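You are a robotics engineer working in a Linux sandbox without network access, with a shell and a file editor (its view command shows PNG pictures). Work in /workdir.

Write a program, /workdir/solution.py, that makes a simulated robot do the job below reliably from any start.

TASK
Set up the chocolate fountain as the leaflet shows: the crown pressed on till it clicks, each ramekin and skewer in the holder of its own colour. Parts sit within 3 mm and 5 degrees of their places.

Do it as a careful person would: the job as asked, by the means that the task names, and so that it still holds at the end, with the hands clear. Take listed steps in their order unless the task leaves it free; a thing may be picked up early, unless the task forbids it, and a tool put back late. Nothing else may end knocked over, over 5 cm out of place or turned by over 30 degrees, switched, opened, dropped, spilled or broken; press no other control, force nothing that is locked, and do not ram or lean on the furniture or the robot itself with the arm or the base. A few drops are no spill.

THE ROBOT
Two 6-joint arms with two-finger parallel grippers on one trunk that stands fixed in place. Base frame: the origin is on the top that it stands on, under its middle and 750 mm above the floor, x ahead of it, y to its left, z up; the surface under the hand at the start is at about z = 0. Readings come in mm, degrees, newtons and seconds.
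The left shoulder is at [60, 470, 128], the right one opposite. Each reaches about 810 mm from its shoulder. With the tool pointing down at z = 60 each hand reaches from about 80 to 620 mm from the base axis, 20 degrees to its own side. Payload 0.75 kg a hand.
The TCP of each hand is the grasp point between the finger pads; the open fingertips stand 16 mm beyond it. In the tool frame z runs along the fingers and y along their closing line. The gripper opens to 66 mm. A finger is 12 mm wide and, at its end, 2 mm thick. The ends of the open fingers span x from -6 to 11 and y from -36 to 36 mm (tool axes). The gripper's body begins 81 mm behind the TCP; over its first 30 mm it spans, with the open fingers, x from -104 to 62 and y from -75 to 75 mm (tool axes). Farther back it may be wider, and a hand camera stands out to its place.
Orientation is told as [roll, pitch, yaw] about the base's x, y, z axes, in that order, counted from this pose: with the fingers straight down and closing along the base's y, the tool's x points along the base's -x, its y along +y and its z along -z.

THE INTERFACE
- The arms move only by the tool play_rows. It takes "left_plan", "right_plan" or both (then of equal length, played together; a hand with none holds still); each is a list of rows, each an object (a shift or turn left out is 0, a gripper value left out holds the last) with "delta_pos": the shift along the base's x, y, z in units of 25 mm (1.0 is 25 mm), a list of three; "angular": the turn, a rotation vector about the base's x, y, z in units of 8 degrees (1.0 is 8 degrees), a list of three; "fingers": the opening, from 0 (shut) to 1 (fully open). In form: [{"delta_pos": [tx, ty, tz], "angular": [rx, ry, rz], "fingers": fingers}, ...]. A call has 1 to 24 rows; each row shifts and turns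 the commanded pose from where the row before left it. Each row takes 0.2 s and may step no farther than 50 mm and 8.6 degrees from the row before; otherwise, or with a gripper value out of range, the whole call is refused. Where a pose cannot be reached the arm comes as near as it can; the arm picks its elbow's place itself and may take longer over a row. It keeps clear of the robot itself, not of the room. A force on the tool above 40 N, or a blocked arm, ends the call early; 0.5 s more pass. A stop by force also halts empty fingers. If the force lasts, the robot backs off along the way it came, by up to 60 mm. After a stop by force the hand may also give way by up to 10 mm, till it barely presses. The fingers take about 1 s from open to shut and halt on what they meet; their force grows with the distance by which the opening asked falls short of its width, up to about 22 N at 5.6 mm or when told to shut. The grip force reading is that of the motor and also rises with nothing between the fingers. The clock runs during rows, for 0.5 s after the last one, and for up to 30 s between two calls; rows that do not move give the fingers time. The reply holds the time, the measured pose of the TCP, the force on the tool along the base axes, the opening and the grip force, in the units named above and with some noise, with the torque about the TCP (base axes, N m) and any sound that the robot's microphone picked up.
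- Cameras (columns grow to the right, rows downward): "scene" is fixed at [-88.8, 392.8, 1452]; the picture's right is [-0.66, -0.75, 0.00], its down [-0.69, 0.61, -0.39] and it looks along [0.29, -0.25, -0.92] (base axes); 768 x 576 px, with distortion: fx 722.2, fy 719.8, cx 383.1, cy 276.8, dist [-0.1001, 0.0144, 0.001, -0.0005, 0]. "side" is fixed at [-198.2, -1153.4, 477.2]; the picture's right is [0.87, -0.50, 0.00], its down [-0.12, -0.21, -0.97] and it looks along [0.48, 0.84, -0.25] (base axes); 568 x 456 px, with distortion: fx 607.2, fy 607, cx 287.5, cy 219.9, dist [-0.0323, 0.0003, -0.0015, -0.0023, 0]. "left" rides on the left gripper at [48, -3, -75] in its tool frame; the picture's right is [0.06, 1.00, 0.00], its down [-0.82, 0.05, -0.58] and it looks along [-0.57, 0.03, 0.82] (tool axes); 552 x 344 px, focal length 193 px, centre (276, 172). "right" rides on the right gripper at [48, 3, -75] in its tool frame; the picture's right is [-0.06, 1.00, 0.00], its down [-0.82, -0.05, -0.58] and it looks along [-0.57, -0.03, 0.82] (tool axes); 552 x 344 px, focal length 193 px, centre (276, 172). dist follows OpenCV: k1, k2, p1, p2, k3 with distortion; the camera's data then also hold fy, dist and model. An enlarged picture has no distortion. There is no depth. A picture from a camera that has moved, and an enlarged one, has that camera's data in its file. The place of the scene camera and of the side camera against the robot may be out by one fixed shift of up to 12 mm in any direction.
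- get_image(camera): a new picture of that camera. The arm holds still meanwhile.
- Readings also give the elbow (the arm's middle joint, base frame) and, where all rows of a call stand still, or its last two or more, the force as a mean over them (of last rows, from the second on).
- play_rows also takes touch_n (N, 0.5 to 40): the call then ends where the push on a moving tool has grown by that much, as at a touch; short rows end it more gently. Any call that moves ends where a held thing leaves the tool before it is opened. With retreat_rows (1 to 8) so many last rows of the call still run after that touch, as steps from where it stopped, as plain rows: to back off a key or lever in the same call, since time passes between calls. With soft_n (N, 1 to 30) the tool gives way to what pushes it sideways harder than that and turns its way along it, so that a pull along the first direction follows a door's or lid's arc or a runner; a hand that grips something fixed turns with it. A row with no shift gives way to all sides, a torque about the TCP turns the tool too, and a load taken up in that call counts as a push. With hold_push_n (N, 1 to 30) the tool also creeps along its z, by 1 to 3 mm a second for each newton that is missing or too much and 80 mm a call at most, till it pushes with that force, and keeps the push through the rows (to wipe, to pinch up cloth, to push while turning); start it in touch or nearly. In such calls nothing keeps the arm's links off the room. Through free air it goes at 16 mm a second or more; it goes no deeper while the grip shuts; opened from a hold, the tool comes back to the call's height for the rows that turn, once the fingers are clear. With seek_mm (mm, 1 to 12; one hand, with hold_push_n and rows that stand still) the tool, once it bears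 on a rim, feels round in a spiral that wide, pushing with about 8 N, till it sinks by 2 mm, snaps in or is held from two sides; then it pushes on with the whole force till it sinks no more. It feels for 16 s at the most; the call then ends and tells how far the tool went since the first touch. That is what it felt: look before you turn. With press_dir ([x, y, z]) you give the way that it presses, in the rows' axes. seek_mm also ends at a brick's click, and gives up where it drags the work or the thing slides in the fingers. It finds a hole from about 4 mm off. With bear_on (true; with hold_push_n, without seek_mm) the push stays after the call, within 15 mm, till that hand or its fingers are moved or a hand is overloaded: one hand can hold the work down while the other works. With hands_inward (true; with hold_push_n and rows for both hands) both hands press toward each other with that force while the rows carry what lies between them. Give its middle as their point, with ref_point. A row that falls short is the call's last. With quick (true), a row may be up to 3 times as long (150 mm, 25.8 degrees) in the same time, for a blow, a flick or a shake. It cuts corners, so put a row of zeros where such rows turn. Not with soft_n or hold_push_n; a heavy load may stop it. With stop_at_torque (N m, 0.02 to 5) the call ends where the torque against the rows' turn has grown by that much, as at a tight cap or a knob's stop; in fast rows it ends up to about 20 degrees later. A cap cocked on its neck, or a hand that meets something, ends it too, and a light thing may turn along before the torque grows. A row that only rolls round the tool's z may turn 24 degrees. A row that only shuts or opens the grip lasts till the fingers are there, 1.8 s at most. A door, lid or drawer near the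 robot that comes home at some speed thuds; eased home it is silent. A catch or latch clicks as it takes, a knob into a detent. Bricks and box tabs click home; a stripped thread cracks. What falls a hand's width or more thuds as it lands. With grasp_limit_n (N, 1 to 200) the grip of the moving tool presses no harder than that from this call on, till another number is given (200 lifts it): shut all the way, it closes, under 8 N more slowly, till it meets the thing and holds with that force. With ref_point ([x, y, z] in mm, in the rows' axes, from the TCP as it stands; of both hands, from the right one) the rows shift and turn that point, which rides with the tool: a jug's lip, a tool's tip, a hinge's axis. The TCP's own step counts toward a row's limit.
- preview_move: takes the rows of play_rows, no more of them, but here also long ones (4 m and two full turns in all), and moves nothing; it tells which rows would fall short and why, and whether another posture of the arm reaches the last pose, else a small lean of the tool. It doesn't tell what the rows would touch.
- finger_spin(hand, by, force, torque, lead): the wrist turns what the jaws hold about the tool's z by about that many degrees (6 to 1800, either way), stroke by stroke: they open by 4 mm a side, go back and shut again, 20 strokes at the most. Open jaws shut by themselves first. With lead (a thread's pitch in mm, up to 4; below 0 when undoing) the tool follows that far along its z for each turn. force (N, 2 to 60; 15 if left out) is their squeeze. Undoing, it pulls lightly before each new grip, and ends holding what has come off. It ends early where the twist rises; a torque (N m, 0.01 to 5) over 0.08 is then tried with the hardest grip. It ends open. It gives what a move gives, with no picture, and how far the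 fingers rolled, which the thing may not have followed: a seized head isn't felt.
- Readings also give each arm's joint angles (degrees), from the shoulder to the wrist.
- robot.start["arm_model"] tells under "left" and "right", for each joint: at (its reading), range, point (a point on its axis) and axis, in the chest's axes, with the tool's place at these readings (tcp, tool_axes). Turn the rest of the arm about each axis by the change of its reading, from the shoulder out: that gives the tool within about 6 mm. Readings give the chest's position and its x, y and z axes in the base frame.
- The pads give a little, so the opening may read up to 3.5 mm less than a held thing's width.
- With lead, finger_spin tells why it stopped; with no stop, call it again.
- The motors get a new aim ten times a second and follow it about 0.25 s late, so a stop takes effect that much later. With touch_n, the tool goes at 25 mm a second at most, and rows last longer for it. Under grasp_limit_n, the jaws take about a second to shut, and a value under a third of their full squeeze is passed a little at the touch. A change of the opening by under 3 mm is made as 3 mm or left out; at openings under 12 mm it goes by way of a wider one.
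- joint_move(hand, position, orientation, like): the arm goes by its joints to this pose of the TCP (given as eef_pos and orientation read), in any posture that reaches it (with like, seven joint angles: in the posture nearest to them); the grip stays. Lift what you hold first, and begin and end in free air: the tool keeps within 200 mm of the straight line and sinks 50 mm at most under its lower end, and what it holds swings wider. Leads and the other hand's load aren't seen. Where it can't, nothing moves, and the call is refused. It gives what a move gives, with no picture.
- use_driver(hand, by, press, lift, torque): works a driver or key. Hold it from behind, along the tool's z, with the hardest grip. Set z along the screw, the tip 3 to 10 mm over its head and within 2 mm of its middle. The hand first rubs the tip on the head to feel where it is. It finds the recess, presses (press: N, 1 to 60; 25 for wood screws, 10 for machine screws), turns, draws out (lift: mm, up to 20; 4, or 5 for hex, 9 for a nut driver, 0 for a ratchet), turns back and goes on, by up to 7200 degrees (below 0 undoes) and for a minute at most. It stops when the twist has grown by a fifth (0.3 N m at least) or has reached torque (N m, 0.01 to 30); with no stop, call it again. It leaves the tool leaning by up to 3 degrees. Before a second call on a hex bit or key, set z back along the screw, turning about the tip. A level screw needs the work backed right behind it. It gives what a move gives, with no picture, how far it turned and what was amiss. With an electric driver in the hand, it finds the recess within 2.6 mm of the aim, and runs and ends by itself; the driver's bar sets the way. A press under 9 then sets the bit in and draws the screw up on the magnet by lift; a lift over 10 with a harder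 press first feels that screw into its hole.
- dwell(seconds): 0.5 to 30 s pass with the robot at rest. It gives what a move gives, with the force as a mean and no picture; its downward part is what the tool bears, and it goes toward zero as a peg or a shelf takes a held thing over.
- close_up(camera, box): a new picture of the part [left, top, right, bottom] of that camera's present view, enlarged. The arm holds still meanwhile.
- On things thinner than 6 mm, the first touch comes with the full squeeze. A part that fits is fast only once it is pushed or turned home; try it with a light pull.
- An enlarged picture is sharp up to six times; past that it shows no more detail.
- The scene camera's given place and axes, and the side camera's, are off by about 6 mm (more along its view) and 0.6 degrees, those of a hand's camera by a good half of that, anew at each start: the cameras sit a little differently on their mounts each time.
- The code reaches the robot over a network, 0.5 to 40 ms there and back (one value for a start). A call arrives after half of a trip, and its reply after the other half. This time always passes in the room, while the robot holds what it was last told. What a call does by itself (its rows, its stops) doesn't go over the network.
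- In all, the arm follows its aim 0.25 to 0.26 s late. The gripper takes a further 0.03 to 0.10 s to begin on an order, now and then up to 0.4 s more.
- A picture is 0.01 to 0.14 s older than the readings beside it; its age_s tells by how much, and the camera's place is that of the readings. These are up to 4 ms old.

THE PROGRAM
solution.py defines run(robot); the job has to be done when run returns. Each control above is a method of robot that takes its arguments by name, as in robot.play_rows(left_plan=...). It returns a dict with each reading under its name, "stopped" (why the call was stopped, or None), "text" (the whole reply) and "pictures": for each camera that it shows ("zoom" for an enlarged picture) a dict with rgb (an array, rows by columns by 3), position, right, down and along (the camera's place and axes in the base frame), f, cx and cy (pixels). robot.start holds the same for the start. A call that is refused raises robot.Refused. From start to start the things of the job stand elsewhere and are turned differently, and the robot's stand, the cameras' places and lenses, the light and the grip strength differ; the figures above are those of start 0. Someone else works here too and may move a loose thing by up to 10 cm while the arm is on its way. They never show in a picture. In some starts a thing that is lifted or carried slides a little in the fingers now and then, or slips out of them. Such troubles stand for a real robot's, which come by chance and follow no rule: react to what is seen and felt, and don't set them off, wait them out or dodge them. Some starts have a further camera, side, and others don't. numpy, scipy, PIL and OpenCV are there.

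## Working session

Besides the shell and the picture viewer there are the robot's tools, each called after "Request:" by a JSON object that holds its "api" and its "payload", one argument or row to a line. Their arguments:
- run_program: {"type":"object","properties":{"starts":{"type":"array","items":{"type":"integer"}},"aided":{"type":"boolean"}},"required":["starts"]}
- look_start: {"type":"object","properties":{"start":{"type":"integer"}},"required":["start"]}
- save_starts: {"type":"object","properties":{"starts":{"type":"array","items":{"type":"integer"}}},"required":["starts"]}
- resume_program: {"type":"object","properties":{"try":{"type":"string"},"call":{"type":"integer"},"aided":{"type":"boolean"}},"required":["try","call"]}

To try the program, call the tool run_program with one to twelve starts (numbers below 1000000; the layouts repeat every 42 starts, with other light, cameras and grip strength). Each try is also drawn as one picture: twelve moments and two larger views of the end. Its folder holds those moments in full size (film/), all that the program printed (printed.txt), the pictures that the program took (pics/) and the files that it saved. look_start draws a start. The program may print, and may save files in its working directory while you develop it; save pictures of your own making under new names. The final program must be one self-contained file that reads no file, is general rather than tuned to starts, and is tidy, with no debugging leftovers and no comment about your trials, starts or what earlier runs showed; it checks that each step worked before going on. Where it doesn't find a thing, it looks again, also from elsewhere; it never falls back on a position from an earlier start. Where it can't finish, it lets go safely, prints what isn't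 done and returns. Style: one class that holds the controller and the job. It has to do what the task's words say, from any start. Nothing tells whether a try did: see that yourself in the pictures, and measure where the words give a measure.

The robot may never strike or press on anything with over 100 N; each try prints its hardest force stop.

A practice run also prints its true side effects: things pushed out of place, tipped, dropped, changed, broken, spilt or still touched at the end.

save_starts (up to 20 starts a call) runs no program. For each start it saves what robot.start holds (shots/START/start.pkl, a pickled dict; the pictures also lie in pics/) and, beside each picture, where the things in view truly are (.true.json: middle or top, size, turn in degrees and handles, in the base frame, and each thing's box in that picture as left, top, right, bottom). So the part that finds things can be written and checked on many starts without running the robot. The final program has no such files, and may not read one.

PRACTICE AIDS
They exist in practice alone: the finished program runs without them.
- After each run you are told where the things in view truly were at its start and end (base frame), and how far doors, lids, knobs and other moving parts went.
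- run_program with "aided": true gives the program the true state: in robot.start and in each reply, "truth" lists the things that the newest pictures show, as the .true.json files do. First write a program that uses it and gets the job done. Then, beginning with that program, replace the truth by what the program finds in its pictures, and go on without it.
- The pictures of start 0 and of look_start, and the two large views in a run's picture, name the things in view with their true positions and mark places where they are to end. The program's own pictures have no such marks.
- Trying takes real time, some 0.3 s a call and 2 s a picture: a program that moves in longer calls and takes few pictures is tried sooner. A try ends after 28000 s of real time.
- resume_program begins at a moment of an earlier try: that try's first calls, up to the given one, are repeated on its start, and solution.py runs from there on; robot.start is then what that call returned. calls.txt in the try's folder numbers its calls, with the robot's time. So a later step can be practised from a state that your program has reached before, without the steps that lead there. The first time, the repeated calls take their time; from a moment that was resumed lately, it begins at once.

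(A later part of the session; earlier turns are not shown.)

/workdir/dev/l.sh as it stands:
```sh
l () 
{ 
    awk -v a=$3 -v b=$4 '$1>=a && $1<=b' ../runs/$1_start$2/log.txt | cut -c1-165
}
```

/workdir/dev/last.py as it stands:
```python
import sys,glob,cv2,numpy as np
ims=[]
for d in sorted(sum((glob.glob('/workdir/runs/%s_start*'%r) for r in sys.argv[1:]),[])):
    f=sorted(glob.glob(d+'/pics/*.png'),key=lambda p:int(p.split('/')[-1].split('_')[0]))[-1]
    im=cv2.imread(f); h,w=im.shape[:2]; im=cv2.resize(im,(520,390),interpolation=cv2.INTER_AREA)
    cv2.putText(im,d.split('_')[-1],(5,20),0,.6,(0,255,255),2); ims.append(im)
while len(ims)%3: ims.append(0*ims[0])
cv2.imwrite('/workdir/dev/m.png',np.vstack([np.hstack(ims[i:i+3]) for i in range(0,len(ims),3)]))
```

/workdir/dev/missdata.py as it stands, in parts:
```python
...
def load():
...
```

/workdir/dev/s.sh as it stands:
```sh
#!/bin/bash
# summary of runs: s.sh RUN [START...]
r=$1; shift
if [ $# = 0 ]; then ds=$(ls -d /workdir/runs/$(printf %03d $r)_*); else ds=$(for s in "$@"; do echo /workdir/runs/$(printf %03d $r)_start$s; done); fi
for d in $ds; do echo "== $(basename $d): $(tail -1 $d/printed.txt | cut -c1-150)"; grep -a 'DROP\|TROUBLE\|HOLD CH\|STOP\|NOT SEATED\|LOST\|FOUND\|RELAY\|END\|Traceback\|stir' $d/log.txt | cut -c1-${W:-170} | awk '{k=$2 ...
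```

Request:
{"api": "run_program", "payload": {
  "starts": [128,129,130,131,132,133]
}}

```text
start 128: the program ran to its end; ended at 831 s after 612 calls; force stops 0; side effects: none; picture: runs/037_start128/film.png
truly, at the start (base frame, mm): fountain base middle [347.0, 71.0, 54.0], turned -90.0 degrees; fountain basin middle [406.0, 308.0, 32.0], turned -90.0 degrees; auger middle [447.0, 443.0, 95.0], turned -90.0 degrees; fountain tower middle [313.0, -135.0, 77.0], turned -124.0 degrees; large tier middle [287.0, 480.0, 27.0], turned -126.0 degrees; medium tier middle [266.0, 295.0, 25.0], turned -99.0 degrees; small tier middle [356.0, -252.0, 24.0], turned 92.0 degrees; strawberry ramekin middle [161.0, -205.0, 27.0], turned -120.0 degrees; sponge ramekin middle [268.0, -212.0, 34.0], turned -90.0 degrees; marshmallow ramekin middle [204.0, -294.0, 34.0], turned 154.0 degrees; dipping skewer middle [455.0, -143.0, 88.0], turned -90.0 degrees; dipping skewer middle [452.0, -302.0, 88.0], turned -90.0 degrees; dipping skewer middle [452.0, -224.0, 88.0], turned -90.0 degrees; dipping skewer middle [455.0, -108.0, 88.0], turned -90.0 degrees; dipping skewer middle [456.0, -261.0, 88.0], turned -90.0 degrees; dipping skewer middle [455.0, -186.0, 88.0], turned -90.0 degrees
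truly, at the end (base frame, mm): fountain base middle [347.0, 71.0, 54.0], turned -90.0 degrees; fountain basin middle [348.0, 70.0, 98.0], turned -110.0 degrees; auger middle [348.0, 71.0, 153.0], turned -151.0 degrees; fountain tower middle [349.0, 70.0, 147.0], turned -105.0 degrees; large tier middle [349.0, 70.0, 136.0], turned -173.0 degrees; medium tier middle [349.0, 70.0, 165.0], turned -110.0 degrees; small tier middle [349.0, 70.0, 191.0], turned 80.0 degrees; strawberry ramekin middle [272.0, 145.0, 46.0], turned 64.0 degrees; sponge ramekin middle [242.0, 72.0, 46.0], turned -93.0 degrees; marshmallow ramekin middle [271.0, -2.0, 46.0], turned 174.0 degrees; dipping skewer middle [355.0, 188.0, 88.0], turned 5.0 degrees; dipping skewer middle [395.0, 180.0, 88.0], turned 27.0 degrees; dipping skewer middle [433.0, 156.0, 88.0], turned 40.0 degrees; dipping skewer middle [431.0, -11.0, 88.0], turned -120.0 degrees; dipping skewer middle [396.0, -40.0, 88.0], turned -69.0 degrees; dipping skewer middle [355.0, -49.0, 88.0], turned -71.0 degrees
The fountain is set up.

start 129: the program ran to its end; ended at 823 s after 628 calls; force stops 0; side effects: none; picture: runs/037_start129/film.png
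truly, at the start (base frame, mm): fountain base middle [397.0, -29.0, 54.0], turned -90.0 degrees; fountain basin middle [456.0, 208.0, 32.0], turned -90.0 degrees; auger middle [497.0, 343.0, 95.0], turned -90.0 degrees; fountain tower middle [419.0, -217.0, 77.0], turned 108.0 degrees; large tier middle [313.0, 405.0, 24.0], turned 136.0 degrees; medium tier middle [305.0, 183.0, 25.0], turned -90.0 degrees; small tier middle [410.0, -317.0, 24.0], turned -90.0 degrees; strawberry ramekin middle [337.0, -226.0, 34.0], turned 120.0 degrees; sponge ramekin middle [309.0, -398.0, 34.0], turned 79.0 degrees; marshmallow ramekin middle [247.0, -237.0, 34.0], turned -86.0 degrees; dipping skewer middle [505.0, -244.0, 88.0], turned -90.0 degrees; dipping skewer middle [502.0, -402.0, 88.0], turned -90.0 degrees; dipping skewer middle [502.0, -324.0, 88.0], turned -90.0 degrees; dipping skewer middle [505.0, -208.0, 88.0], turned -90.0 degrees; dipping skewer middle [506.0, -362.0, 88.0], turned -90.0 degrees; dipping skewer middle [505.0, -286.0, 88.0], turned -90.0 degrees
truly, at the end (base frame, mm): fountain base middle [397.0, -29.0, 54.0], turned -90.0 degrees; fountain basin middle [398.0, -28.0, 98.0], turned -118.0 degrees; auger middle [397.0, -29.0, 153.0], turned -134.0 degrees; fountain tower middle [397.0, -27.0, 147.0], turned 105.0 degrees; large tier middle [397.0, -27.0, 136.0], turned 47.0 degrees; medium tier middle [398.0, -27.0, 165.0], turned -111.0 degrees; small tier middle [397.0, -27.0, 191.0], turned -79.0 degrees; strawberry ramekin middle [322.0, 45.0, 46.0], turned -159.0 degrees; sponge ramekin middle [292.0, -28.0, 46.0], turned 110.0 degrees; marshmallow ramekin middle [322.0, -101.0, 46.0], turned -86.0 degrees; dipping skewer middle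 [409.0, 91.0, 88.0], turned 68.0 degrees; dipping skewer middle [449.0, 77.0, 88.0], turned 31.0 degrees; dipping skewer middle [485.0, 52.0, 88.0], turned 24.0 degrees; dipping skewer middle [483.0, -115.0, 88.0], turned -130.0 degrees; dipping skewer middle [449.0, -135.0, 88.0], turned -59.0 degrees; dipping skewer middle [403.0, -151.0, 88.0], turned -69.0 degrees
The fountain is set up.

start 130: the program ran to its end; ended at 808 s after 621 calls; force stops 0; side effects: none; picture: runs/037_start130/film.png
truly, at the start (base frame, mm): fountain base middle [347.0, 21.0, 54.0], turned -90.0 degrees; fountain basin middle [406.0, 258.0, 32.0], turned -90.0 degrees; auger middle [447.0, 393.0, 95.0], turned -90.0 degrees; fountain tower middle [360.0, -179.0, 77.0], turned -90.0 degrees; large tier middle [318.0, 419.0, 27.0], turned 11.0 degrees; medium tier middle [195.0, 272.0, 25.0], turned -124.0 degrees; small tier middle [360.0, -267.0, 24.0], turned -90.0 degrees; strawberry ramekin middle [268.0, -174.0, 34.0], turned -90.0 degrees; sponge ramekin middle [280.0, -277.0, 34.0], turned 88.0 degrees; marshmallow ramekin middle [280.0, -367.0, 34.0], turned 178.0 degrees; dipping skewer middle [455.0, -193.0, 88.0], turned -90.0 degrees; dipping skewer middle [452.0, -352.0, 88.0], turned -90.0 degrees; dipping skewer middle [452.0, -274.0, 88.0], turned -90.0 degrees; dipping skewer middle [455.0, -158.0, 88.0], turned -90.0 degrees; dipping skewer middle [456.0, -311.0, 88.0], turned -90.0 degrees; dipping skewer middle [455.0, -236.0, 88.0], turned -90.0 degrees
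truly, at the end (base frame, mm): fountain base middle [347.0, 21.0, 54.0], turned -90.0 degrees; fountain basin middle [347.0, 20.0, 98.0], turned -118.0 degrees; auger middle [347.0, 21.0, 153.0], turned -136.0 degrees; fountain tower middle [348.0, 20.0, 147.0], turned -100.0 degrees; large tier middle [348.0, 19.0, 136.0], turned -37.0 degrees; medium tier middle [348.0, 20.0, 165.0], turned -111.0 degrees; small tier middle [348.0, 19.0, 191.0], turned -78.0 degrees; strawberry ramekin middle [272.0, 94.0, 46.0], turned -26.0 degrees; sponge ramekin middle [242.0, 21.0, 46.0], turned 100.0 degrees; marshmallow ramekin middle [271.0, -51.0, 46.0], turned -151.0 degrees; dipping skewer middle [354.0, 144.0, 88.0], turned 3.0 degrees; dipping skewer middle [396.0, 131.0, 88.0], turned 17.0 degrees; dipping skewer middle [431.0, 107.0, 88.0], turned 33.0 degrees; dipping skewer middle [432.0, -64.0, 88.0], turned -120.0 degrees; dipping skewer middle [397.0, -85.0, 88.0], turned -70.0 degrees; dipping skewer middle [357.0, -96.0, 88.0], turned -70.0 degrees
The fountain is set up.

start 131: the program ran to its end; ended at 882 s after 628 calls; force stops 0; side effects: none; picture: runs/037_start131/film.png
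truly, at the start (base frame, mm): fountain base middle [347.0, 71.0, 54.0], turned -90.0 degrees; fountain basin middle [406.0, 308.0, 32.0], turned -90.0 degrees; auger middle [447.0, 443.0, 95.0], turned -90.0 degrees; fountain tower middle [360.0, -129.0, 77.0], turned -90.0 degrees; large tier middle [224.0, 467.0, 24.0], turned 80.0 degrees; medium tier middle [221.0, 293.0, 25.0], turned 33.0 degrees; small tier middle [482.0, -395.0, 12.0], turned -152.0 degrees; strawberry ramekin middle [293.0, -393.0, 27.0], turned -175.0 degrees; sponge ramekin middle [177.0, -346.0, 28.0], turned 151.0 degrees; marshmallow ramekin middle [149.0, -258.0, 27.0], turned -84.0 degrees; dipping skewer middle [455.0, -144.0, 88.0], turned -90.0 degrees; dipping skewer middle [452.0, -302.0, 88.0], turned -90.0 degrees; dipping skewer middle [452.0, -224.0, 88.0], turned -90.0 degrees; dipping skewer middle [455.0, -108.0, 88.0], turned -90.0 degrees; dipping skewer middle [456.0, -262.0, 88.0], turned -90.0 degrees; dipping skewer middle [455.0, -186.0, 88.0], turned -90.0 degrees
truly, at the end (base frame, mm): fountain base middle [347.0, 71.0, 54.0], turned -90.0 degrees; fountain basin middle [347.0, 70.0, 98.0], turned -121.0 degrees; auger middle [347.0, 71.0, 153.0], turned -132.0 degrees; fountain tower middle [347.0, 69.0, 147.0], turned -80.0 degrees; large tier middle [347.0, 69.0, 136.0], turned -100.0 degrees; medium tier middle [348.0, 69.0, 165.0], turned 32.0 degrees; small tier middle [347.0, 69.0, 191.0], turned -152.0 degrees; strawberry ramekin middle [271.0, 144.0, 46.0], turned -105.0 degrees; sponge ramekin middle [242.0, 71.0, 46.0], turned -28.0 degrees; marshmallow ramekin middle [271.0, -1.0, 46.0], turned 87.0 degrees; dipping skewer middle [356.0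, 194.0, 88.0], turned 13.0 degrees; dipping skewer middle [395.0, 181.0, 88.0], turned 29.0 degrees; dipping skewer middle [432.0, 155.0, 88.0], turned 40.0 degrees; dipping skewer middle [431.0, -15.0, 88.0], turned -121.0 degrees; dipping skewer middle [397.0, -39.0, 88.0], turned -69.0 degrees; dipping skewer middle [357.0, -51.0, 88.0], turned -69.0 degrees
The fountain is set up.

start 132: the program ran to its end; ended at 816 s after 605 calls; force stops 0; side effects: none; picture: runs/037_start132/film.png
truly, at the start (base frame, mm): fountain base middle [397.0, 21.0, 54.0], turned -90.0 degrees; fountain basin middle [456.0, 258.0, 32.0], turned -90.0 degrees; auger middle [497.0, 393.0, 95.0], turned -90.0 degrees; fountain tower middle [410.0, -179.0, 77.0], turned -90.0 degrees; large tier middle [299.0, 428.0, 27.0], turned 23.0 degrees; medium tier middle [296.0, 261.0, 25.0], turned -54.0 degrees; small tier middle [347.0, -299.0, 24.0], turned 86.0 degrees; strawberry ramekin middle [199.0, -240.0, 27.0], turned -87.0 degrees; sponge ramekin middle [335.0, -173.0, 34.0], turned 5.0 degrees; marshmallow ramekin middle [245.0, -360.0, 34.0], turned -51.0 degrees; dipping skewer middle [505.0, -194.0, 88.0], turned -90.0 degrees; dipping skewer middle [502.0, -352.0, 88.0], turned -90.0 degrees; dipping skewer middle [502.0, -274.0, 88.0], turned -90.0 degrees; dipping skewer middle [505.0, -158.0, 88.0], turned -90.0 degrees; dipping skewer middle [506.0, -312.0, 88.0], turned -90.0 degrees; dipping skewer middle [505.0, -236.0, 88.0], turned -90.0 degrees
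truly, at the end (base frame, mm): fountain base middle [397.0, 21.0, 54.0], turned -90.0 degrees; fountain basin middle [398.0, 20.0, 98.0], turned -110.0 degrees; auger middle [397.0, 21.0, 153.0], turned -128.0 degrees; fountain tower middle [399.0, 20.0, 147.0], turned 35.0 degrees; large tier middle [399.0, 19.0, 136.0], turned -6.0 degrees; medium tier middle [399.0, 20.0, 165.0], turned -84.0 degrees; small tier middle [398.0, 20.0, 191.0], turned 147.0 degrees; strawberry ramekin middle [322.0, 94.0, 46.0], turned 76.0 degrees; sponge ramekin middle [292.0, 21.0, 46.0], turned 16.0 degrees; marshmallow ramekin middle [322.0, -52.0, 46.0], turned -19.0 degrees; dipping skewer middle [403.0, 139.0, 88.0], turned 20.0 degrees; dipping skewer middle [444.0, 130.0, 88.0], turned 42.0 degrees; dipping skewer middle [481.0, 107.0, 88.0], turned 39.0 degrees; dipping skewer middle [481.0, -62.0, 88.0], turned -121.0 degrees; dipping skewer middle [444.0, -87.0, 88.0], turned -49.0 degrees; dipping skewer middle [404.0, -97.0, 88.0], turned -70.0 degrees
The fountain is set up.

start 133: the program ran to its end; ended at 886 s after 665 calls; force stops 0; side effects: none; picture: runs/037_start133/film.png
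truly, at the start (base frame, mm): fountain base middle [397.0, 21.0, 54.0], turned -90.0 degrees; fountain basin middle [456.0, 258.0, 32.0], turned -90.0 degrees; auger middle [497.0, 393.0, 95.0], turned -90.0 degrees; fountain tower middle [410.0, -179.0, 77.0], turned -90.0 degrees; large tier middle [271.0, 429.0, 23.0], turned 37.0 degrees; medium tier middle [260.0, 239.0, 25.0], turned 6.0 degrees; small tier middle [410.0, -267.0, 24.0], turned -90.0 degrees; strawberry ramekin middle [225.0, -175.0, 28.0], turned -112.0 degrees; sponge ramekin middle [227.0, -320.0, 28.0], turned -61.0 degrees; marshmallow ramekin middle [333.0, -358.0, 34.0], turned -49.0 degrees; dipping skewer middle [505.0, -193.0, 88.0], turned -90.0 degrees; dipping skewer middle [502.0, -352.0, 88.0], turned -90.0 degrees; dipping skewer middle [502.0, -274.0, 88.0], turned -90.0 degrees; dipping skewer middle [505.0, -158.0, 88.0], turned -90.0 degrees; dipping skewer middle [506.0, -311.0, 88.0], turned -90.0 degrees; dipping skewer middle [505.0, -236.0, 88.0], turned -90.0 degrees
truly, at the end (base frame, mm): fountain base middle [397.0, 21.0, 54.0], turned -90.0 degrees; fountain basin middle [397.0, 19.0, 98.0], turned -110.0 degrees; auger middle [397.0, 20.0, 153.0], turned -132.0 degrees; fountain tower middle [398.0, 20.0, 147.0], turned 30.0 degrees; large tier middle [397.0, 20.0, 136.0], turned -82.0 degrees; medium tier middle [398.0, 19.0, 165.0], turned -22.0 degrees; small tier middle [398.0, 20.0, 191.0], turned -29.0 degrees; strawberry ramekin middle [322.0, 93.0, 46.0], turned -93.0 degrees; sponge ramekin middle [293.0, 22.0, 46.0], turned -101.0 degrees; marshmallow ramekin middle [322.0, -51.0, 46.0], turned -9.0 degrees; dipping skewer middle [403.0, 143.0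, 88.0], turned 41.0 degrees; dipping skewer middle [447.0, 131.0, 88.0], turned 40.0 degrees; dipping skewer middle [482.0, 107.0, 88.0], turned 40.0 degrees; dipping skewer middle [486.0, -60.0, 88.0], turned -9.0 degrees; dipping skewer middle [446.0, -90.0, 88.0], turned -72.0 degrees; dipping skewer middle [405.0, -102.0, 88.0], turned -61.0 degrees
The fountain is set up.
```

```bash
cd /workdir/dev; ls ../runs/037_start129 | head -20; cat ../runs/037_start129/printed.txt | tail -5; ./s.sh 37 | grep -v ' stir \|LOST'; python last.py 037; ls ../shots | head -50
```

```text
calls.pkl
calls.txt
film
film.png
fits
log.txt
pics
printed.txt
solution.py
state_0065.pkl
state_0086.pkl
state_0113.pkl
state_0137.pkl
state_0167.pkl
state_0192.pkl
state_0203t.pkl
state_0204.pkl
state_0225.pkl
state_0262.pkl
state_0296.pkl
The fountain is set up.
== 037_start128: The fountain is set up.
 156 FOUND small tier [ 375.4 -230.5   12.6] t0.3 None
 203 NOT SEATED auger None
 208 FOUND auger [352.9  67.   81.8] t0.2 None
 612 END 1321s cpu 83s mem 604MB
== 037_start129: The fountain is set up.
 203 TROUBLE RuntimeError('the tower has slipped') < install fetch lift look_in_hand check_grip
 205 HOLD CHANGED tower 29 mm
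 600 TROUBLE RuntimeError('the skewer jams') < install place descend
 628 END 1262s cpu 69s mem 553MB
== 037_start130: The fountain is set up.
 621 END 1241s cpu 72s mem 555MB
== 037_start131: The fountain is set up.
 308 TROUBLE RuntimeError('the small tier is not where it was') < install fetch close_in aim_at
 319 FOUND small tier [ 435.3 -407.3    0.5] t0.4 None
 628 END 1331s cpu 89s mem 685MB
== 037_start132: The fountain is set up.
 605 END 1258s cpu 69s mem 592MB
== 037_start133: The fountain is set up.
 447 TROUBLE RuntimeError('the skewer sticks') < install fetch lift
 665 END 1299s cpu 74s mem 553MB
0
1
10
11
12
13
14
15
16
17
18
19
2
20
21
22
23
24
25
26
27
28
29
3
30
31
32
33
34
35
36
37
38
39
4
40
41
42
43
5
6
7
8
9
```

View /workdir/dev/m.png

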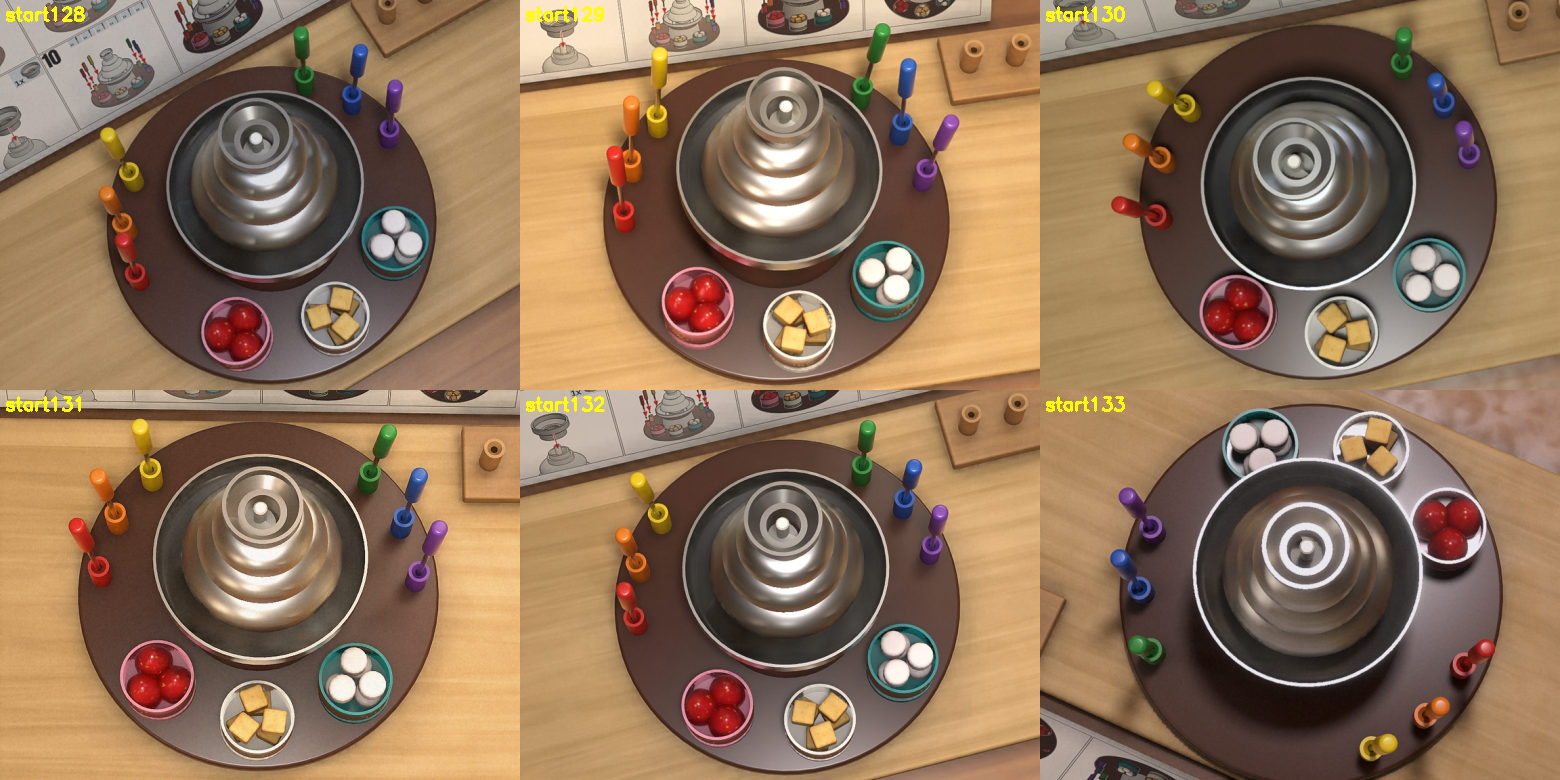

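```bash
cd /workdir; ls shots/0 shots/0/pics; python - <<'E'
import json,glob
f=sorted(glob.glob('shots/0/pics/*scene*.true.json'))[0]
d=json.load(open(f))
print(json.dumps(d)[:2500])
E
```

```text
shots/0:
pics
start.pkl

shots/0/pics:
000_left.json
000_left.png
000_left.true.json
000_right.json
000_right.png
000_right.true.json
000_scene.json
000_scene.png
000_scene.true.json
000_side.json
000_side.png
000_side.true.json
{"time_s": 0.0, "things": [{"name": "fountain base", "centre": [397.0, 71.0, 54.0], "size": [276.0, 276.0, 84.0], "yaw": -90.0, "tilt": 0, "foot_top_z": [12.0, 96.0], "box": [278, 228, 408, 352]}, {"name": "fountain basin", "centre": [456.0, 308.0, 32.0], "size": [152.0, 152.0, 40.0], "yaw": -90.0, "tilt": 0, "foot_top_z": [12.0, 52.0], "box": [197, 299, 273, 372]}, {"name": "auger", "centre": [497.0, 443.0, 95.0], "size": [21.0, 21.0, 142.0], "yaw": -90.0, "tilt": 0, "foot_top_z": [24.0, 166.0], "box": [150, 341, 177, 369]}, {"name": "fountain tower", "centre": [410.0, -129.0, 77.0], "size": [48.0, 48.0, 130.0], "yaw": -90.0, "tilt": 0, "foot_top_z": [12.0, 142.0], "box": [403, 197, 421, 213]}, {"name": "large tier", "centre": [332.0, 472.0, 27.0], "size": [114.0, 111.0, 29.0], "yaw": 159.0, "tilt": 0, "foot_top_z": [12.0, 41.0], "box": [180, 407, 238, 465]}, {"name": "medium tier", "centre": [295.0, 308.0, 25.0], "size": [90.0, 88.0, 26.0], "yaw": -147.0, "tilt": 0, "foot_top_z": [12.0, 38.0], "box": [264, 375, 304, 419]}, {"name": "small tier", "centre": [410.0, -217.0, 24.0], "size": [68.0, 66.0, 24.0], "yaw": -90.0, "tilt": 0, "foot_top_z": [12.0, 36.0], "box": [423, 195, 454, 222]}, {"name": "strawberry ramekin", "centre": [318.0, -124.0, 34.0], "size": [54.0, 54.0, 43.0], "yaw": -90.0, "tilt": 0, "foot_top_z": [12.0, 55.0], "box": [424, 244, 450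, 271]}, {"name": "sponge ramekin", "centre": [226.0, -287.0, 28.0], "size": [54.0, 54.0, 43.0], "yaw": 33.0, "tilt": 22, "foot_top_z": [-6.0, 62.0], "box": [506, 230, 534, 256]}, {"name": "marshmallow ramekin", "centre": [318.0, -300.0, 34.0], "size": [54.0, 54.0, 43.0], "yaw": -90.0, "tilt": 0, "foot_top_z": [12.0, 55.0], "box": [483, 197, 508, 224]}, {"name": "dipping skewer", "centre": [505.0, -143.0, 88.0], "size": [12.0, 12.0, 128.0], "yaw": -90.0, "tilt": 2, "foot_top_z": [24.0, 152.0], "box": [383, 165, 389, 191]}, {"name": "dipping skewer", "centre": [502.0, -302.0, 88.0], "size": [12.0, 12.0, 128.0], "yaw": -90.0, "tilt": 2, "foot_top_z": [24.0, 152.0], "box": [438, 125, 447, 152]}, {"name": "dipping skewer", "centre": [502.0, -224.0, 88.0], "size": [12.0, 12.0, 128.0], "yaw": -90.0, "tilt": 2, "foot_top_z": [24.0, 152.0], "box": [413, 145, 421, 171]}, {"name": "dipping skewer", "centre": [505.0, -108.0, 88.0], "size": [12.0, 12.0, 128.0], "yaw": -90.0, "tilt": 2, "foot_top_z": [24.0, 152.0], "box": [372, 173, 378, 192]}, {"name": "dipping skewer", "centre": [506.0, -262.0, 88.0], "size": [12.0, 12.
```

```bash
cd /workdir/dev; . ./l.sh; l 037 128 180 232; l 037 129 590 612
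```

```text
 180   travel left [ 50. -15.  85.   0. 100.   0.] err [0.7 0.3 1.1]
 182   plan ('left', 20, 0.0) 0.0s
 183   travel left [ -5.  -7. 104.   2.  63.  -6.] err [ 0.2  1.  -1. ]
 184    fit look_at left auger 0.68 n224 [453.1 439.8  23.8] t0.3 moved [-1.8  1.9 -0.2] 0.5deg
 188   settle 1 [ 0.5 -0.7  0. ]
 189   grip 0 -> 7.7
 191    fit look_in_hand left auger 0.66 n197 [453.5 440.1  57.4] t0.6 moved [ 0.9 -0.3 -0.2] 0.3deg
 192   travel left [-53.  14.  67.  -2.  78.   4.] err [-0.7 -0.3 -0.4]
 193    fit look_in_hand left auger 0.41 n203 [352.9  66.6 118.6] t0.7 moved [ 0.4 -0.5  0.6] 0.4deg
 193    locate align plate score 0.60 n 350 [ 2.  -0.3 -0.3] [ 0.27  0.33 -0.36] sd [0.17 0.2  0.29]
 195   push to 20 h 20.2 off [0.2 0.4] F [10.0, -12.5, 5.0]
 196    fit look_in_hand left auger 0.45 n197 [354.1  66.7 102.6] t0.5 moved [ 0.2 -0.1  0. ] 0.5deg
 196    locate align plate score 0.61 n 352 [ 0.3 -0.2 -0.4] [ 0.23  0.11 -0.16] sd [0.15 0.18 0.24]
 196   settle 0 [0.3 0.1 2.7]
 197   push to 6 h 11.2 off [-1.4  0.4] F [6.5, -8.1, 5.4]
 198   stir to 5 h 5.0 off [-1.8  0.4] F [10.7, -13.4, 5.0]
 199   push to -3 h 1.5 off [ 0.8 -2.5] F [4.9, -7.1, 13.0]
 203    locate align plate score 0.63 n 441 [0.  0.3 0.3] [ 0.27  0.34 -0.34] sd [0.11 0.14 0.2 ]
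 203    fit look_at left auger 0.40 n231 [351.5  68.1  82.8] t0.4 moved [-1.   3.4 -0.4] 1.1deg
 203    fit look_at left auger 0.41 n229 [351.7  67.7  81.4] t0.1 moved [-1.1  3.6 -1.8] 0.6deg
 203 LOST auger [353.3  63.5  83.2] t0.7
 203 NOT SEATED auger None
 203 INSTALL auger None 497s
 204   travel left [ 50. -15.  85.   0. 100.   0.] err [-0.4 -0.4  1.7]
 207    fit find_again scene auger 0.74 n333 [352.5  67.1  82.6] t0.2 moved [-0.4  2.8 -0.6] 0.7deg
 208    fit find_again scene auger 0.74 n333 [352.9  67.   81.8] t0.2 moved [ 0.1  0.4 -0.2] 0.2deg
 208   note auger 0.74 ev 0.74 [352.9  67.   81.8] t0.2 slid 0.0 new 0.97
 208 FOUND auger [352.9  67.   81.8] t0.2 None
 208 DONE auger [ 0.4  0.5 -0.2] t0.2
 208 INSTALL tower [ 317.5 -139.2   12.2] t0.3 513s
 210   plan ('left', 40, 0.2) 0.1s
 212   travel left [-66.  33.  69.  -4.  38.   6.] err [-0.6  1.2 -0.3]
 213    fit look_at left tower 0.63 n332 [ 317.8 -139.2   11.6] t1.1 moved [ 1.  -1.2 -0.6] 1.2deg
 213    fit look_at left tower 0.63 n331 [ 317.8 -139.2   11.6] t1.1 moved [ 1.  -1.2 -0.7] 1.3deg
 222   settle 6 [-1.4 -0.4  0.8]
 223   grip 0 -> 40.6
 225    fit look_in_hand left tower 0.64 n206 [ 317.9 -136.8   36.3] t1.7 moved [-2.5  1.1  1. ] 0.0deg
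 226   travel left [-55.   3.  77.   3.  60.  -5.] err [ 0.2 -0.2 -0.8]
 227    fit look_in_hand left tower 0.58 n203 [353.6  66.2 245.3] t0.2 moved [ 0.   0.  -0.1] 0.2deg
 227    locate align plate score 0.00 n 0 [0. 0. 0.] [0. 0. 0.] sd 
 228    locate review_base plate score 0.84 n 386 [0.1 0.2 0. ] [-0.    0.   -0.03] sd [0.1  0.09 0.1 ]
 230   push to 148 h 147.6 off [-0.1  0.6] F [8.1, -13.0, 6.0]
 230   settle 0 [ 0.5 -0.2  1.6]
 231   push to 130 h 129.0 off [-0.1 -0.2] F [8.1, -12.8, 4.2]
 232    fit look_in_hand left tower 0.59 n203 [353.9  66.2 211. ] t0.2 moved [ 0. -0.  0.] 0.0deg
 232    locate align plate score 0.00 n 4 [0. 0. 0.] [0. 0. 0.] sd 
 590   tip -11.5 0.77
 591    fit look_in_hand left skewer 0.64 n73 [389.7  78.9  73.4] t1.8 moved [ 0.1 -0.1 -0. ] 0.1deg
 591    locate align plate score 0.69 n 451 [ 1.2 -0.9 -1.6] [-0.55 -0.01 -0.07] sd [0.13 0.12 0.24]
 593   push to 36 h 38.4 off [-1.5 -2.4] F [1.8, -2.1, 6.7]
 594    fit look_in_hand left skewer 0.61 n73 [405.4  86.4  62.2] t0.3 moved [ 0.  -0.2  0.1] 0.1deg
 594    locate align plate score 0.66 n 422 [ 0.2 -0.3 -0. ] [-0.58 -0.02 -0.06] sd [0.13 0.13 0.24]
 597   settle 3 [-0.6 -0.2  3.9]
 598   push to 22 h 25.0 off [-0.8  0.9] F [0.6, -2.4, 4.9]
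 599   push to 4 h 10.1 off [ 2.1 -1.6] F [3.3, -4.4, 12.3]
 600   stir to 4 h 10.0 off [ 3.  -2.6] F [4.4, -5.7, 1.1]
 600 TROUBLE RuntimeError('the skewer jams') < install place descend
 601   grip 0 -> 10.6
 602 INSTALL skewer [410.1  85.6  34. ] t1.0 1202s
 603    fit look_in_hand left skewer 0.58 n79 [407.8  87.1  76.9] t0.8 moved [-0.2 -0.2  0.1] 0.3deg
 604   travel left [-54.  28.  58.  17.  87. -64.] err [0.5 1.2 0.7]
 605    fit look_in_hand left skewer 0.69 n81 [404.4  86.5  74. ] t2.7 moved [-2.1 -0.5 -0.9] 2.7deg
 607   tip 3.5 0.36
 609   tip 5.0 0.68
 611   tip 1.5 0.72
 612    fit look_in_hand left skewer 0.61 n74 [406.  108.8  74.4] t0.7 moved [-0.  -0.1 -0. ] 0.2deg
 612    locate align plate score 0.80 n 269 [ 3.7  0.8 -1.3] [-0.88 -0.18 -0.14] sd [0.25 0.14 0.43]
```

```bash
cd /workdir/dev; printf '\n' >> src/b_vision.py; ./mk.sh; grep -n -B3 -A2 -- '-- the job' job.py
```

```text
646-    return products[linear_sum_assignment(-products)].sum() / (sizes[1] * max(sizes[0], 0.7 * sizes[1]))
647-
648-
649:# ---------------------------------------------------------------- the job
650-
651-def kind(width, low, depth, lean, lift, rests=(), seat=None, gates=(), leans=range(-90, 91, 5), high=None, near=1):
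```

Request:
{"api": "run_program", "payload": {
  "starts": [134,135,136,137,138,139]
}}

```text
start 134: the program ran to its end; ended at 840 s after 614 calls; force stops 0; side effects: none; picture: runs/038_start134/film.png
truly, at the start (base frame, mm): fountain base middle [347.0, 71.0, 54.0], turned -90.0 degrees; fountain basin middle [406.0, 308.0, 32.0], turned -90.0 degrees; auger middle [447.0, 443.0, 95.0], turned -90.0 degrees; fountain tower middle [360.0, -129.0, 77.0], turned -90.0 degrees; large tier middle [303.0, 480.0, 27.0], turned -111.0 degrees; medium tier middle [217.0, 287.0, 25.0], turned -4.0 degrees; small tier middle [360.0, -217.0, 24.0], turned -90.0 degrees; strawberry ramekin middle [268.0, -124.0, 34.0], turned -90.0 degrees; sponge ramekin middle [216.0, -199.0, 34.0], turned -167.0 degrees; marshmallow ramekin middle [195.0, -325.0, 34.0], turned -67.0 degrees; dipping skewer middle [455.0, -143.0, 88.0], turned -90.0 degrees; dipping skewer middle [452.0, -302.0, 88.0], turned -90.0 degrees; dipping skewer middle [452.0, -224.0, 88.0], turned -90.0 degrees; dipping skewer middle [455.0, -108.0, 88.0], turned -90.0 degrees; dipping skewer middle [456.0, -262.0, 88.0], turned -90.0 degrees; dipping skewer middle [455.0, -186.0, 88.0], turned -90.0 degrees
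truly, at the end (base frame, mm): fountain base middle [347.0, 71.0, 54.0], turned -90.0 degrees; fountain basin middle [348.0, 70.0, 98.0], turned -120.0 degrees; auger middle [347.0, 71.0, 153.0], turned -142.0 degrees; fountain tower middle [349.0, 71.0, 147.0], turned -81.0 degrees; large tier middle [349.0, 70.0, 136.0], turned -160.0 degrees; medium tier middle [349.0, 71.0, 165.0], turned -4.0 degrees; small tier middle [348.0, 71.0, 191.0], turned -39.0 degrees; strawberry ramekin middle [272.0, 143.0, 46.0], turned -71.0 degrees; sponge ramekin middle [242.0, 70.0, 46.0], turned -177.0 degrees; marshmallow ramekin middle [272.0, -2.0, 46.0], turned -47.0 degrees; dipping skewer middle [354.0, 191.0, 88.0], turned 13.0 degrees; dipping skewer middle [395.0, 179.0, 88.0], turned 28.0 degrees; dipping skewer middle [432.0, 157.0, 88.0], turned 30.0 degrees; dipping skewer middle [435.0, -10.0, 88.0], turned -120.0 degrees; dipping skewer middle [397.0, -39.0, 88.0], turned -70.0 degrees; dipping skewer middle [357.0, -46.0, 88.0], turned -80.0 degrees
The fountain is set up.

start 135: the program ran to its end; ended at 862 s after 626 calls; force stops 0; side effects: none; picture: runs/038_start135/film.png
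truly, at the start (base frame, mm): fountain base middle [297.0, 71.0, 54.0], turned -90.0 degrees; fountain basin middle [356.0, 308.0, 32.0], turned -90.0 degrees; auger middle [397.0, 443.0, 95.0], turned -90.0 degrees; fountain tower middle [312.0, -111.0, 77.0], turned -93.0 degrees; large tier middle [257.0, 426.0, 27.0], turned -90.0 degrees; medium tier middle [157.0, 305.0, 25.0], turned 11.0 degrees; small tier middle [455.0, -384.0, 12.0], turned -130.0 degrees; strawberry ramekin middle [218.0, -124.0, 34.0], turned -90.0 degrees; sponge ramekin middle [109.0, -178.0, 27.0], turned 101.0 degrees; marshmallow ramekin middle [215.0, -329.0, 34.0], turned 5.0 degrees; dipping skewer middle [405.0, -143.0, 88.0], turned -90.0 degrees; dipping skewer middle [402.0, -302.0, 88.0], turned -90.0 degrees; dipping skewer middle [402.0, -224.0, 88.0], turned -90.0 degrees; dipping skewer middle [405.0, -108.0, 88.0], turned -90.0 degrees; dipping skewer middle [406.0, -261.0, 88.0], turned -90.0 degrees; dipping skewer middle [405.0, -186.0, 88.0], turned -90.0 degrees
truly, at the end (base frame, mm): fountain base middle [297.0, 71.0, 54.0], turned -90.0 degrees; fountain basin middle [298.0, 72.0, 98.0], turned -119.0 degrees; auger middle [298.0, 71.0, 153.0], turned -150.0 degrees; fountain tower middle [299.0, 72.0, 147.0], turned -94.0 degrees; large tier middle [299.0, 72.0, 136.0], turned -120.0 degrees; medium tier middle [299.0, 72.0, 165.0], turned 30.0 degrees; small tier middle [299.0, 72.0, 191.0], turned -100.0 degrees; strawberry ramekin middle [222.0, 145.0, 46.0], turned -79.0 degrees; sponge ramekin middle [192.0, 72.0, 46.0], turned -6.0 degrees; marshmallow ramekin middle [222.0, -1.0, 46.0], turned 37.0 degrees; dipping skewer middle [305.0, 192.0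, 88.0], turned -1.0 degrees; dipping skewer middle [349.0, 178.0, 88.0], turned 30.0 degrees; dipping skewer middle [381.0, 157.0, 88.0], turned 31.0 degrees; dipping skewer middle [382.0, -13.0, 88.0], turned -121.0 degrees; dipping skewer middle [346.0, -36.0, 88.0], turned -59.0 degrees; dipping skewer middle [303.0, -47.0, 88.0], turned -69.0 degrees
The fountain is set up.

start 136: the program ran to its end; ended at 862 s after 652 calls; force stops 0; side effects: none; picture: runs/038_start136/film.png
truly, at the start (base frame, mm): fountain base middle [347.0, 71.0, 54.0], turned -90.0 degrees; fountain basin middle [406.0, 308.0, 32.0], turned -90.0 degrees; auger middle [447.0, 443.0, 95.0], turned -90.0 degrees; fountain tower middle [360.0, -129.0, 77.0], turned -90.0 degrees; large tier middle [285.0, 459.0, 27.0], turned -6.0 degrees; medium tier middle [273.0, 309.0, 25.0], turned 92.0 degrees; small tier middle [486.0, -383.0, 12.0], turned 50.0 degrees; strawberry ramekin middle [208.0, -123.0, 34.0], turned -148.0 degrees; sponge ramekin middle [268.0, -212.0, 34.0], turned -90.0 degrees; marshmallow ramekin middle [212.0, -300.0, 34.0], turned 167.0 degrees; dipping skewer middle [455.0, -143.0, 88.0], turned -90.0 degrees; dipping skewer middle [452.0, -302.0, 88.0], turned -90.0 degrees; dipping skewer middle [452.0, -224.0, 88.0], turned -90.0 degrees; dipping skewer middle [455.0, -108.0, 88.0], turned -90.0 degrees; dipping skewer middle [456.0, -261.0, 88.0], turned -90.0 degrees; dipping skewer middle [455.0, -186.0, 88.0], turned -90.0 degrees
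truly, at the end (base frame, mm): fountain base middle [347.0, 71.0, 54.0], turned -90.0 degrees; fountain basin middle [347.0, 71.0, 98.0], turned -110.0 degrees; auger middle [348.0, 71.0, 153.0], turned -131.0 degrees; fountain tower middle [348.0, 71.0, 147.0], turned -81.0 degrees; large tier middle [349.0, 71.0, 136.0], turned -57.0 degrees; medium tier middle [347.0, 71.0, 165.0], turned 80.0 degrees; small tier middle [347.0, 70.0, 191.0], turned 56.0 degrees; strawberry ramekin middle [272.0, 144.0, 46.0], turned -163.0 degrees; sponge ramekin middle [242.0, 70.0, 46.0], turned -91.0 degrees; marshmallow ramekin middle [272.0, -2.0, 46.0], turned -173.0 degrees; dipping skewer middle [355.0, 188.0, 88.0], turned 35.0 degrees; dipping skewer middle [395.0, 180.0, 88.0], turned 30.0 degrees; dipping skewer middle [431.0, 157.0, 88.0], turned 42.0 degrees; dipping skewer middle [436.0, -10.0, 88.0], turned -121.0 degrees; dipping skewer middle [395.0, -38.0, 88.0], turned -69.0 degrees; dipping skewer middle [354.0, -49.0, 88.0], turned -70.0 degrees
The fountain is set up.

start 137: the program ran to its end; ended at 833 s after 628 calls; force stops 0; side effects: none; picture: runs/038_start137/film.png
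truly, at the start (base frame, mm): fountain base middle [347.0, -29.0, 54.0], turned -90.0 degrees; fountain basin middle [406.0, 208.0, 32.0], turned -90.0 degrees; auger middle [447.0, 343.0, 95.0], turned -90.0 degrees; fountain tower middle [360.0, -229.0, 77.0], turned -90.0 degrees; large tier middle [309.0, 372.0, 27.0], turned -76.0 degrees; medium tier middle [255.0, 183.0, 25.0], turned -90.0 degrees; small tier middle [360.0, -317.0, 24.0], turned -90.0 degrees; strawberry ramekin middle [195.0, -237.0, 34.0], turned -98.0 degrees; sponge ramekin middle [268.0, -312.0, 34.0], turned -90.0 degrees; marshmallow ramekin middle [231.0, -418.0, 34.0], turned -25.0 degrees; dipping skewer middle [455.0, -243.0, 88.0], turned -90.0 degrees; dipping skewer middle [452.0, -402.0, 88.0], turned -90.0 degrees; dipping skewer middle [452.0, -324.0, 88.0], turned -90.0 degrees; dipping skewer middle [455.0, -208.0, 88.0], turned -90.0 degrees; dipping skewer middle [456.0, -361.0, 88.0], turned -90.0 degrees; dipping skewer middle [455.0, -286.0, 88.0], turned -90.0 degrees
truly, at the end (base frame, mm): fountain base middle [347.0, -29.0, 54.0], turned -90.0 degrees; fountain basin middle [347.0, -28.0, 98.0], turned -111.0 degrees; auger middle [347.0, -28.0, 153.0], turned -140.0 degrees; fountain tower middle [346.0, -28.0, 147.0], turned -60.0 degrees; large tier middle [346.0, -29.0, 136.0], turned -134.0 degrees; medium tier middle [346.0, -28.0, 165.0], turned -100.0 degrees; small tier middle [346.0, -28.0, 191.0], turned -56.0 degrees; strawberry ramekin middle [272.0, 44.0, 46.0], turned -47.0 degrees; sponge ramekin middle [243.0, -28.0, 46.0], turned -80.0 degrees; marshmallow ramekin middle [271.0, -102.0, 46.0], turned -4.0 degrees; dipping skewer middle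 [355.0, 92.0, 88.0], turned 11.0 degrees; dipping skewer middle [398.0, 83.0, 88.0], turned 21.0 degrees; dipping skewer middle [432.0, 51.0, 88.0], turned 30.0 degrees; dipping skewer middle [431.0, -115.0, 88.0], turned -132.0 degrees; dipping skewer middle [395.0, -136.0, 88.0], turned -48.0 degrees; dipping skewer middle [358.0, -147.0, 88.0], turned -59.0 degrees
The fountain is set up.

start 138: the program ran to its end; ended at 856 s after 634 calls; force stops 0; side effects: none; picture: runs/038_start138/film.png
truly, at the start (base frame, mm): fountain base middle [397.0, 21.0, 54.0], turned -90.0 degrees; fountain basin middle [456.0, 258.0, 32.0], turned -90.0 degrees; auger middle [497.0, 393.0, 95.0], turned -90.0 degrees; fountain tower middle [403.0, -195.0, 77.0], turned -57.0 degrees; large tier middle [255.0, 378.0, 27.0], turned -102.0 degrees; medium tier middle [305.0, 233.0, 25.0], turned -90.0 degrees; small tier middle [486.0, -453.0, 12.0], turned -46.0 degrees; strawberry ramekin middle [206.0, -208.0, 27.0], turned -88.0 degrees; sponge ramekin middle [318.0, -262.0, 34.0], turned -90.0 degrees; marshmallow ramekin middle [266.0, -389.0, 34.0], turned 118.0 degrees; dipping skewer middle [505.0, -194.0, 88.0], turned -90.0 degrees; dipping skewer middle [502.0, -352.0, 88.0], turned -90.0 degrees; dipping skewer middle [502.0, -274.0, 88.0], turned -90.0 degrees; dipping skewer middle [505.0, -158.0, 88.0], turned -90.0 degrees; dipping skewer middle [506.0, -312.0, 88.0], turned -90.0 degrees; dipping skewer middle [505.0, -236.0, 88.0], turned -90.0 degrees
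truly, at the end (base frame, mm): fountain base middle [397.0, 21.0, 54.0], turned -90.0 degrees; fountain basin middle [399.0, 20.0, 98.0], turned -110.0 degrees; auger middle [398.0, 21.0, 153.0], turned -133.0 degrees; fountain tower middle [399.0, 20.0, 147.0], turned 55.0 degrees; large tier middle [399.0, 20.0, 136.0], turned -113.0 degrees; medium tier middle [399.0, 20.0, 165.0], turned -119.0 degrees; small tier middle [399.0, 20.0, 191.0], turned -35.0 degrees; strawberry ramekin middle [322.0, 95.0, 46.0], turned 12.0 degrees; sponge ramekin middle [293.0, 21.0, 46.0], turned -80.0 degrees; marshmallow ramekin middle [322.0, -52.0, 46.0], turned 157.0 degrees; dipping skewer middle [403.0, 142.0, 88.0], turned 23.0 degrees; dipping skewer middle [450.0, 131.0, 88.0], turned 31.0 degrees; dipping skewer middle [481.0, 107.0, 88.0], turned 30.0 degrees; dipping skewer middle [482.0, -65.0, 88.0], turned -121.0 degrees; dipping skewer middle [447.0, -91.0, 88.0], turned -81.0 degrees; dipping skewer middle [403.0, -101.0, 88.0], turned -70.0 degrees
The fountain is set up.

start 139: the program ran to its end; ended at 831 s after 598 calls; force stops 0; side effects: none; picture: runs/038_start139/film.png
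truly, at the start (base frame, mm): fountain base middle [347.0, 71.0, 54.0], turned -90.0 degrees; fountain basin middle [406.0, 308.0, 32.0], turned -90.0 degrees; auger middle [447.0, 443.0, 95.0], turned -90.0 degrees; fountain tower middle [360.0, -129.0, 77.0], turned -90.0 degrees; large tier middle [230.0, 477.0, 24.0], turned 131.0 degrees; medium tier middle [255.0, 283.0, 25.0], turned -90.0 degrees; small tier middle [360.0, -217.0, 24.0], turned -90.0 degrees; strawberry ramekin middle [155.0, -126.0, 27.0], turned 92.0 degrees; sponge ramekin middle [263.0, -225.0, 34.0], turned -160.0 degrees; marshmallow ramekin middle [228.0, -308.0, 34.0], turned 172.0 degrees; dipping skewer middle [455.0, -143.0, 88.0], turned -90.0 degrees; dipping skewer middle [452.0, -302.0, 88.0], turned -90.0 degrees; dipping skewer middle [452.0, -224.0, 88.0], turned -90.0 degrees; dipping skewer middle [455.0, -108.0, 88.0], turned -90.0 degrees; dipping skewer middle [456.0, -262.0, 88.0], turned -90.0 degrees; dipping skewer middle [455.0, -186.0, 88.0], turned -90.0 degrees
truly, at the end (base frame, mm): fountain base middle [347.0, 71.0, 54.0], turned -90.0 degrees; fountain basin middle [347.0, 72.0, 98.0], turned -110.0 degrees; auger middle [347.0, 71.0, 153.0], turned -139.0 degrees; fountain tower middle [347.0, 72.0, 147.0], turned -81.0 degrees; large tier middle [347.0, 72.0, 136.0], turned -50.0 degrees; medium tier middle [347.0, 72.0, 165.0], turned -101.0 degrees; small tier middle [347.0, 72.0, 191.0], turned -101.0 degrees; strawberry ramekin middle [272.0, 145.0, 46.0], turned -84.0 degrees; sponge ramekin middle [242.0, 72.0, 46.0], turned -161.0 degrees; marshmallow ramekin middle [272.0, -1.0, 46.0], turned -158.0 degrees; dipping skewer middle [358.0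, 190.0, 88.0], turned 29.0 degrees; dipping skewer middle [401.0, 179.0, 88.0], turned 24.0 degrees; dipping skewer middle [434.0, 158.0, 88.0], turned 28.0 degrees; dipping skewer middle [432.0, -13.0, 88.0], turned -121.0 degrees; dipping skewer middle [400.0, -37.0, 88.0], turned -70.0 degrees; dipping skewer middle [354.0, -51.0, 88.0], turned -61.0 degrees
The fountain is set up.
```

```bash
cd /workdir/dev; ./s.sh 38 | grep -v ' stir \|LOST'; python last.py 038
```

```text
== 038_start134: The fountain is set up.
 614 END 1088s cpu 96s mem 741MB
== 038_start135: The fountain is set up.
 626 END 1154s cpu 81s mem 607MB
== 038_start136: The fountain is set up.
  75 TROUBLE RuntimeError('the ramekin is not where it was') < install fetch close_in aim_at
  86 FOUND ramekin [ 274.3 -126.1   11.8] t0.4 0
 652 END 1171s cpu 88s mem 615MB
== 038_start137: The fountain is set up.
 628 END 1144s cpu 78s mem 603MB
== 038_start138: The fountain is set up.
 634 END 1133s cpu 81s mem 602MB
== 038_start139: The fountain is set up.
 598 END 1095s cpu 84s mem 637MB
```

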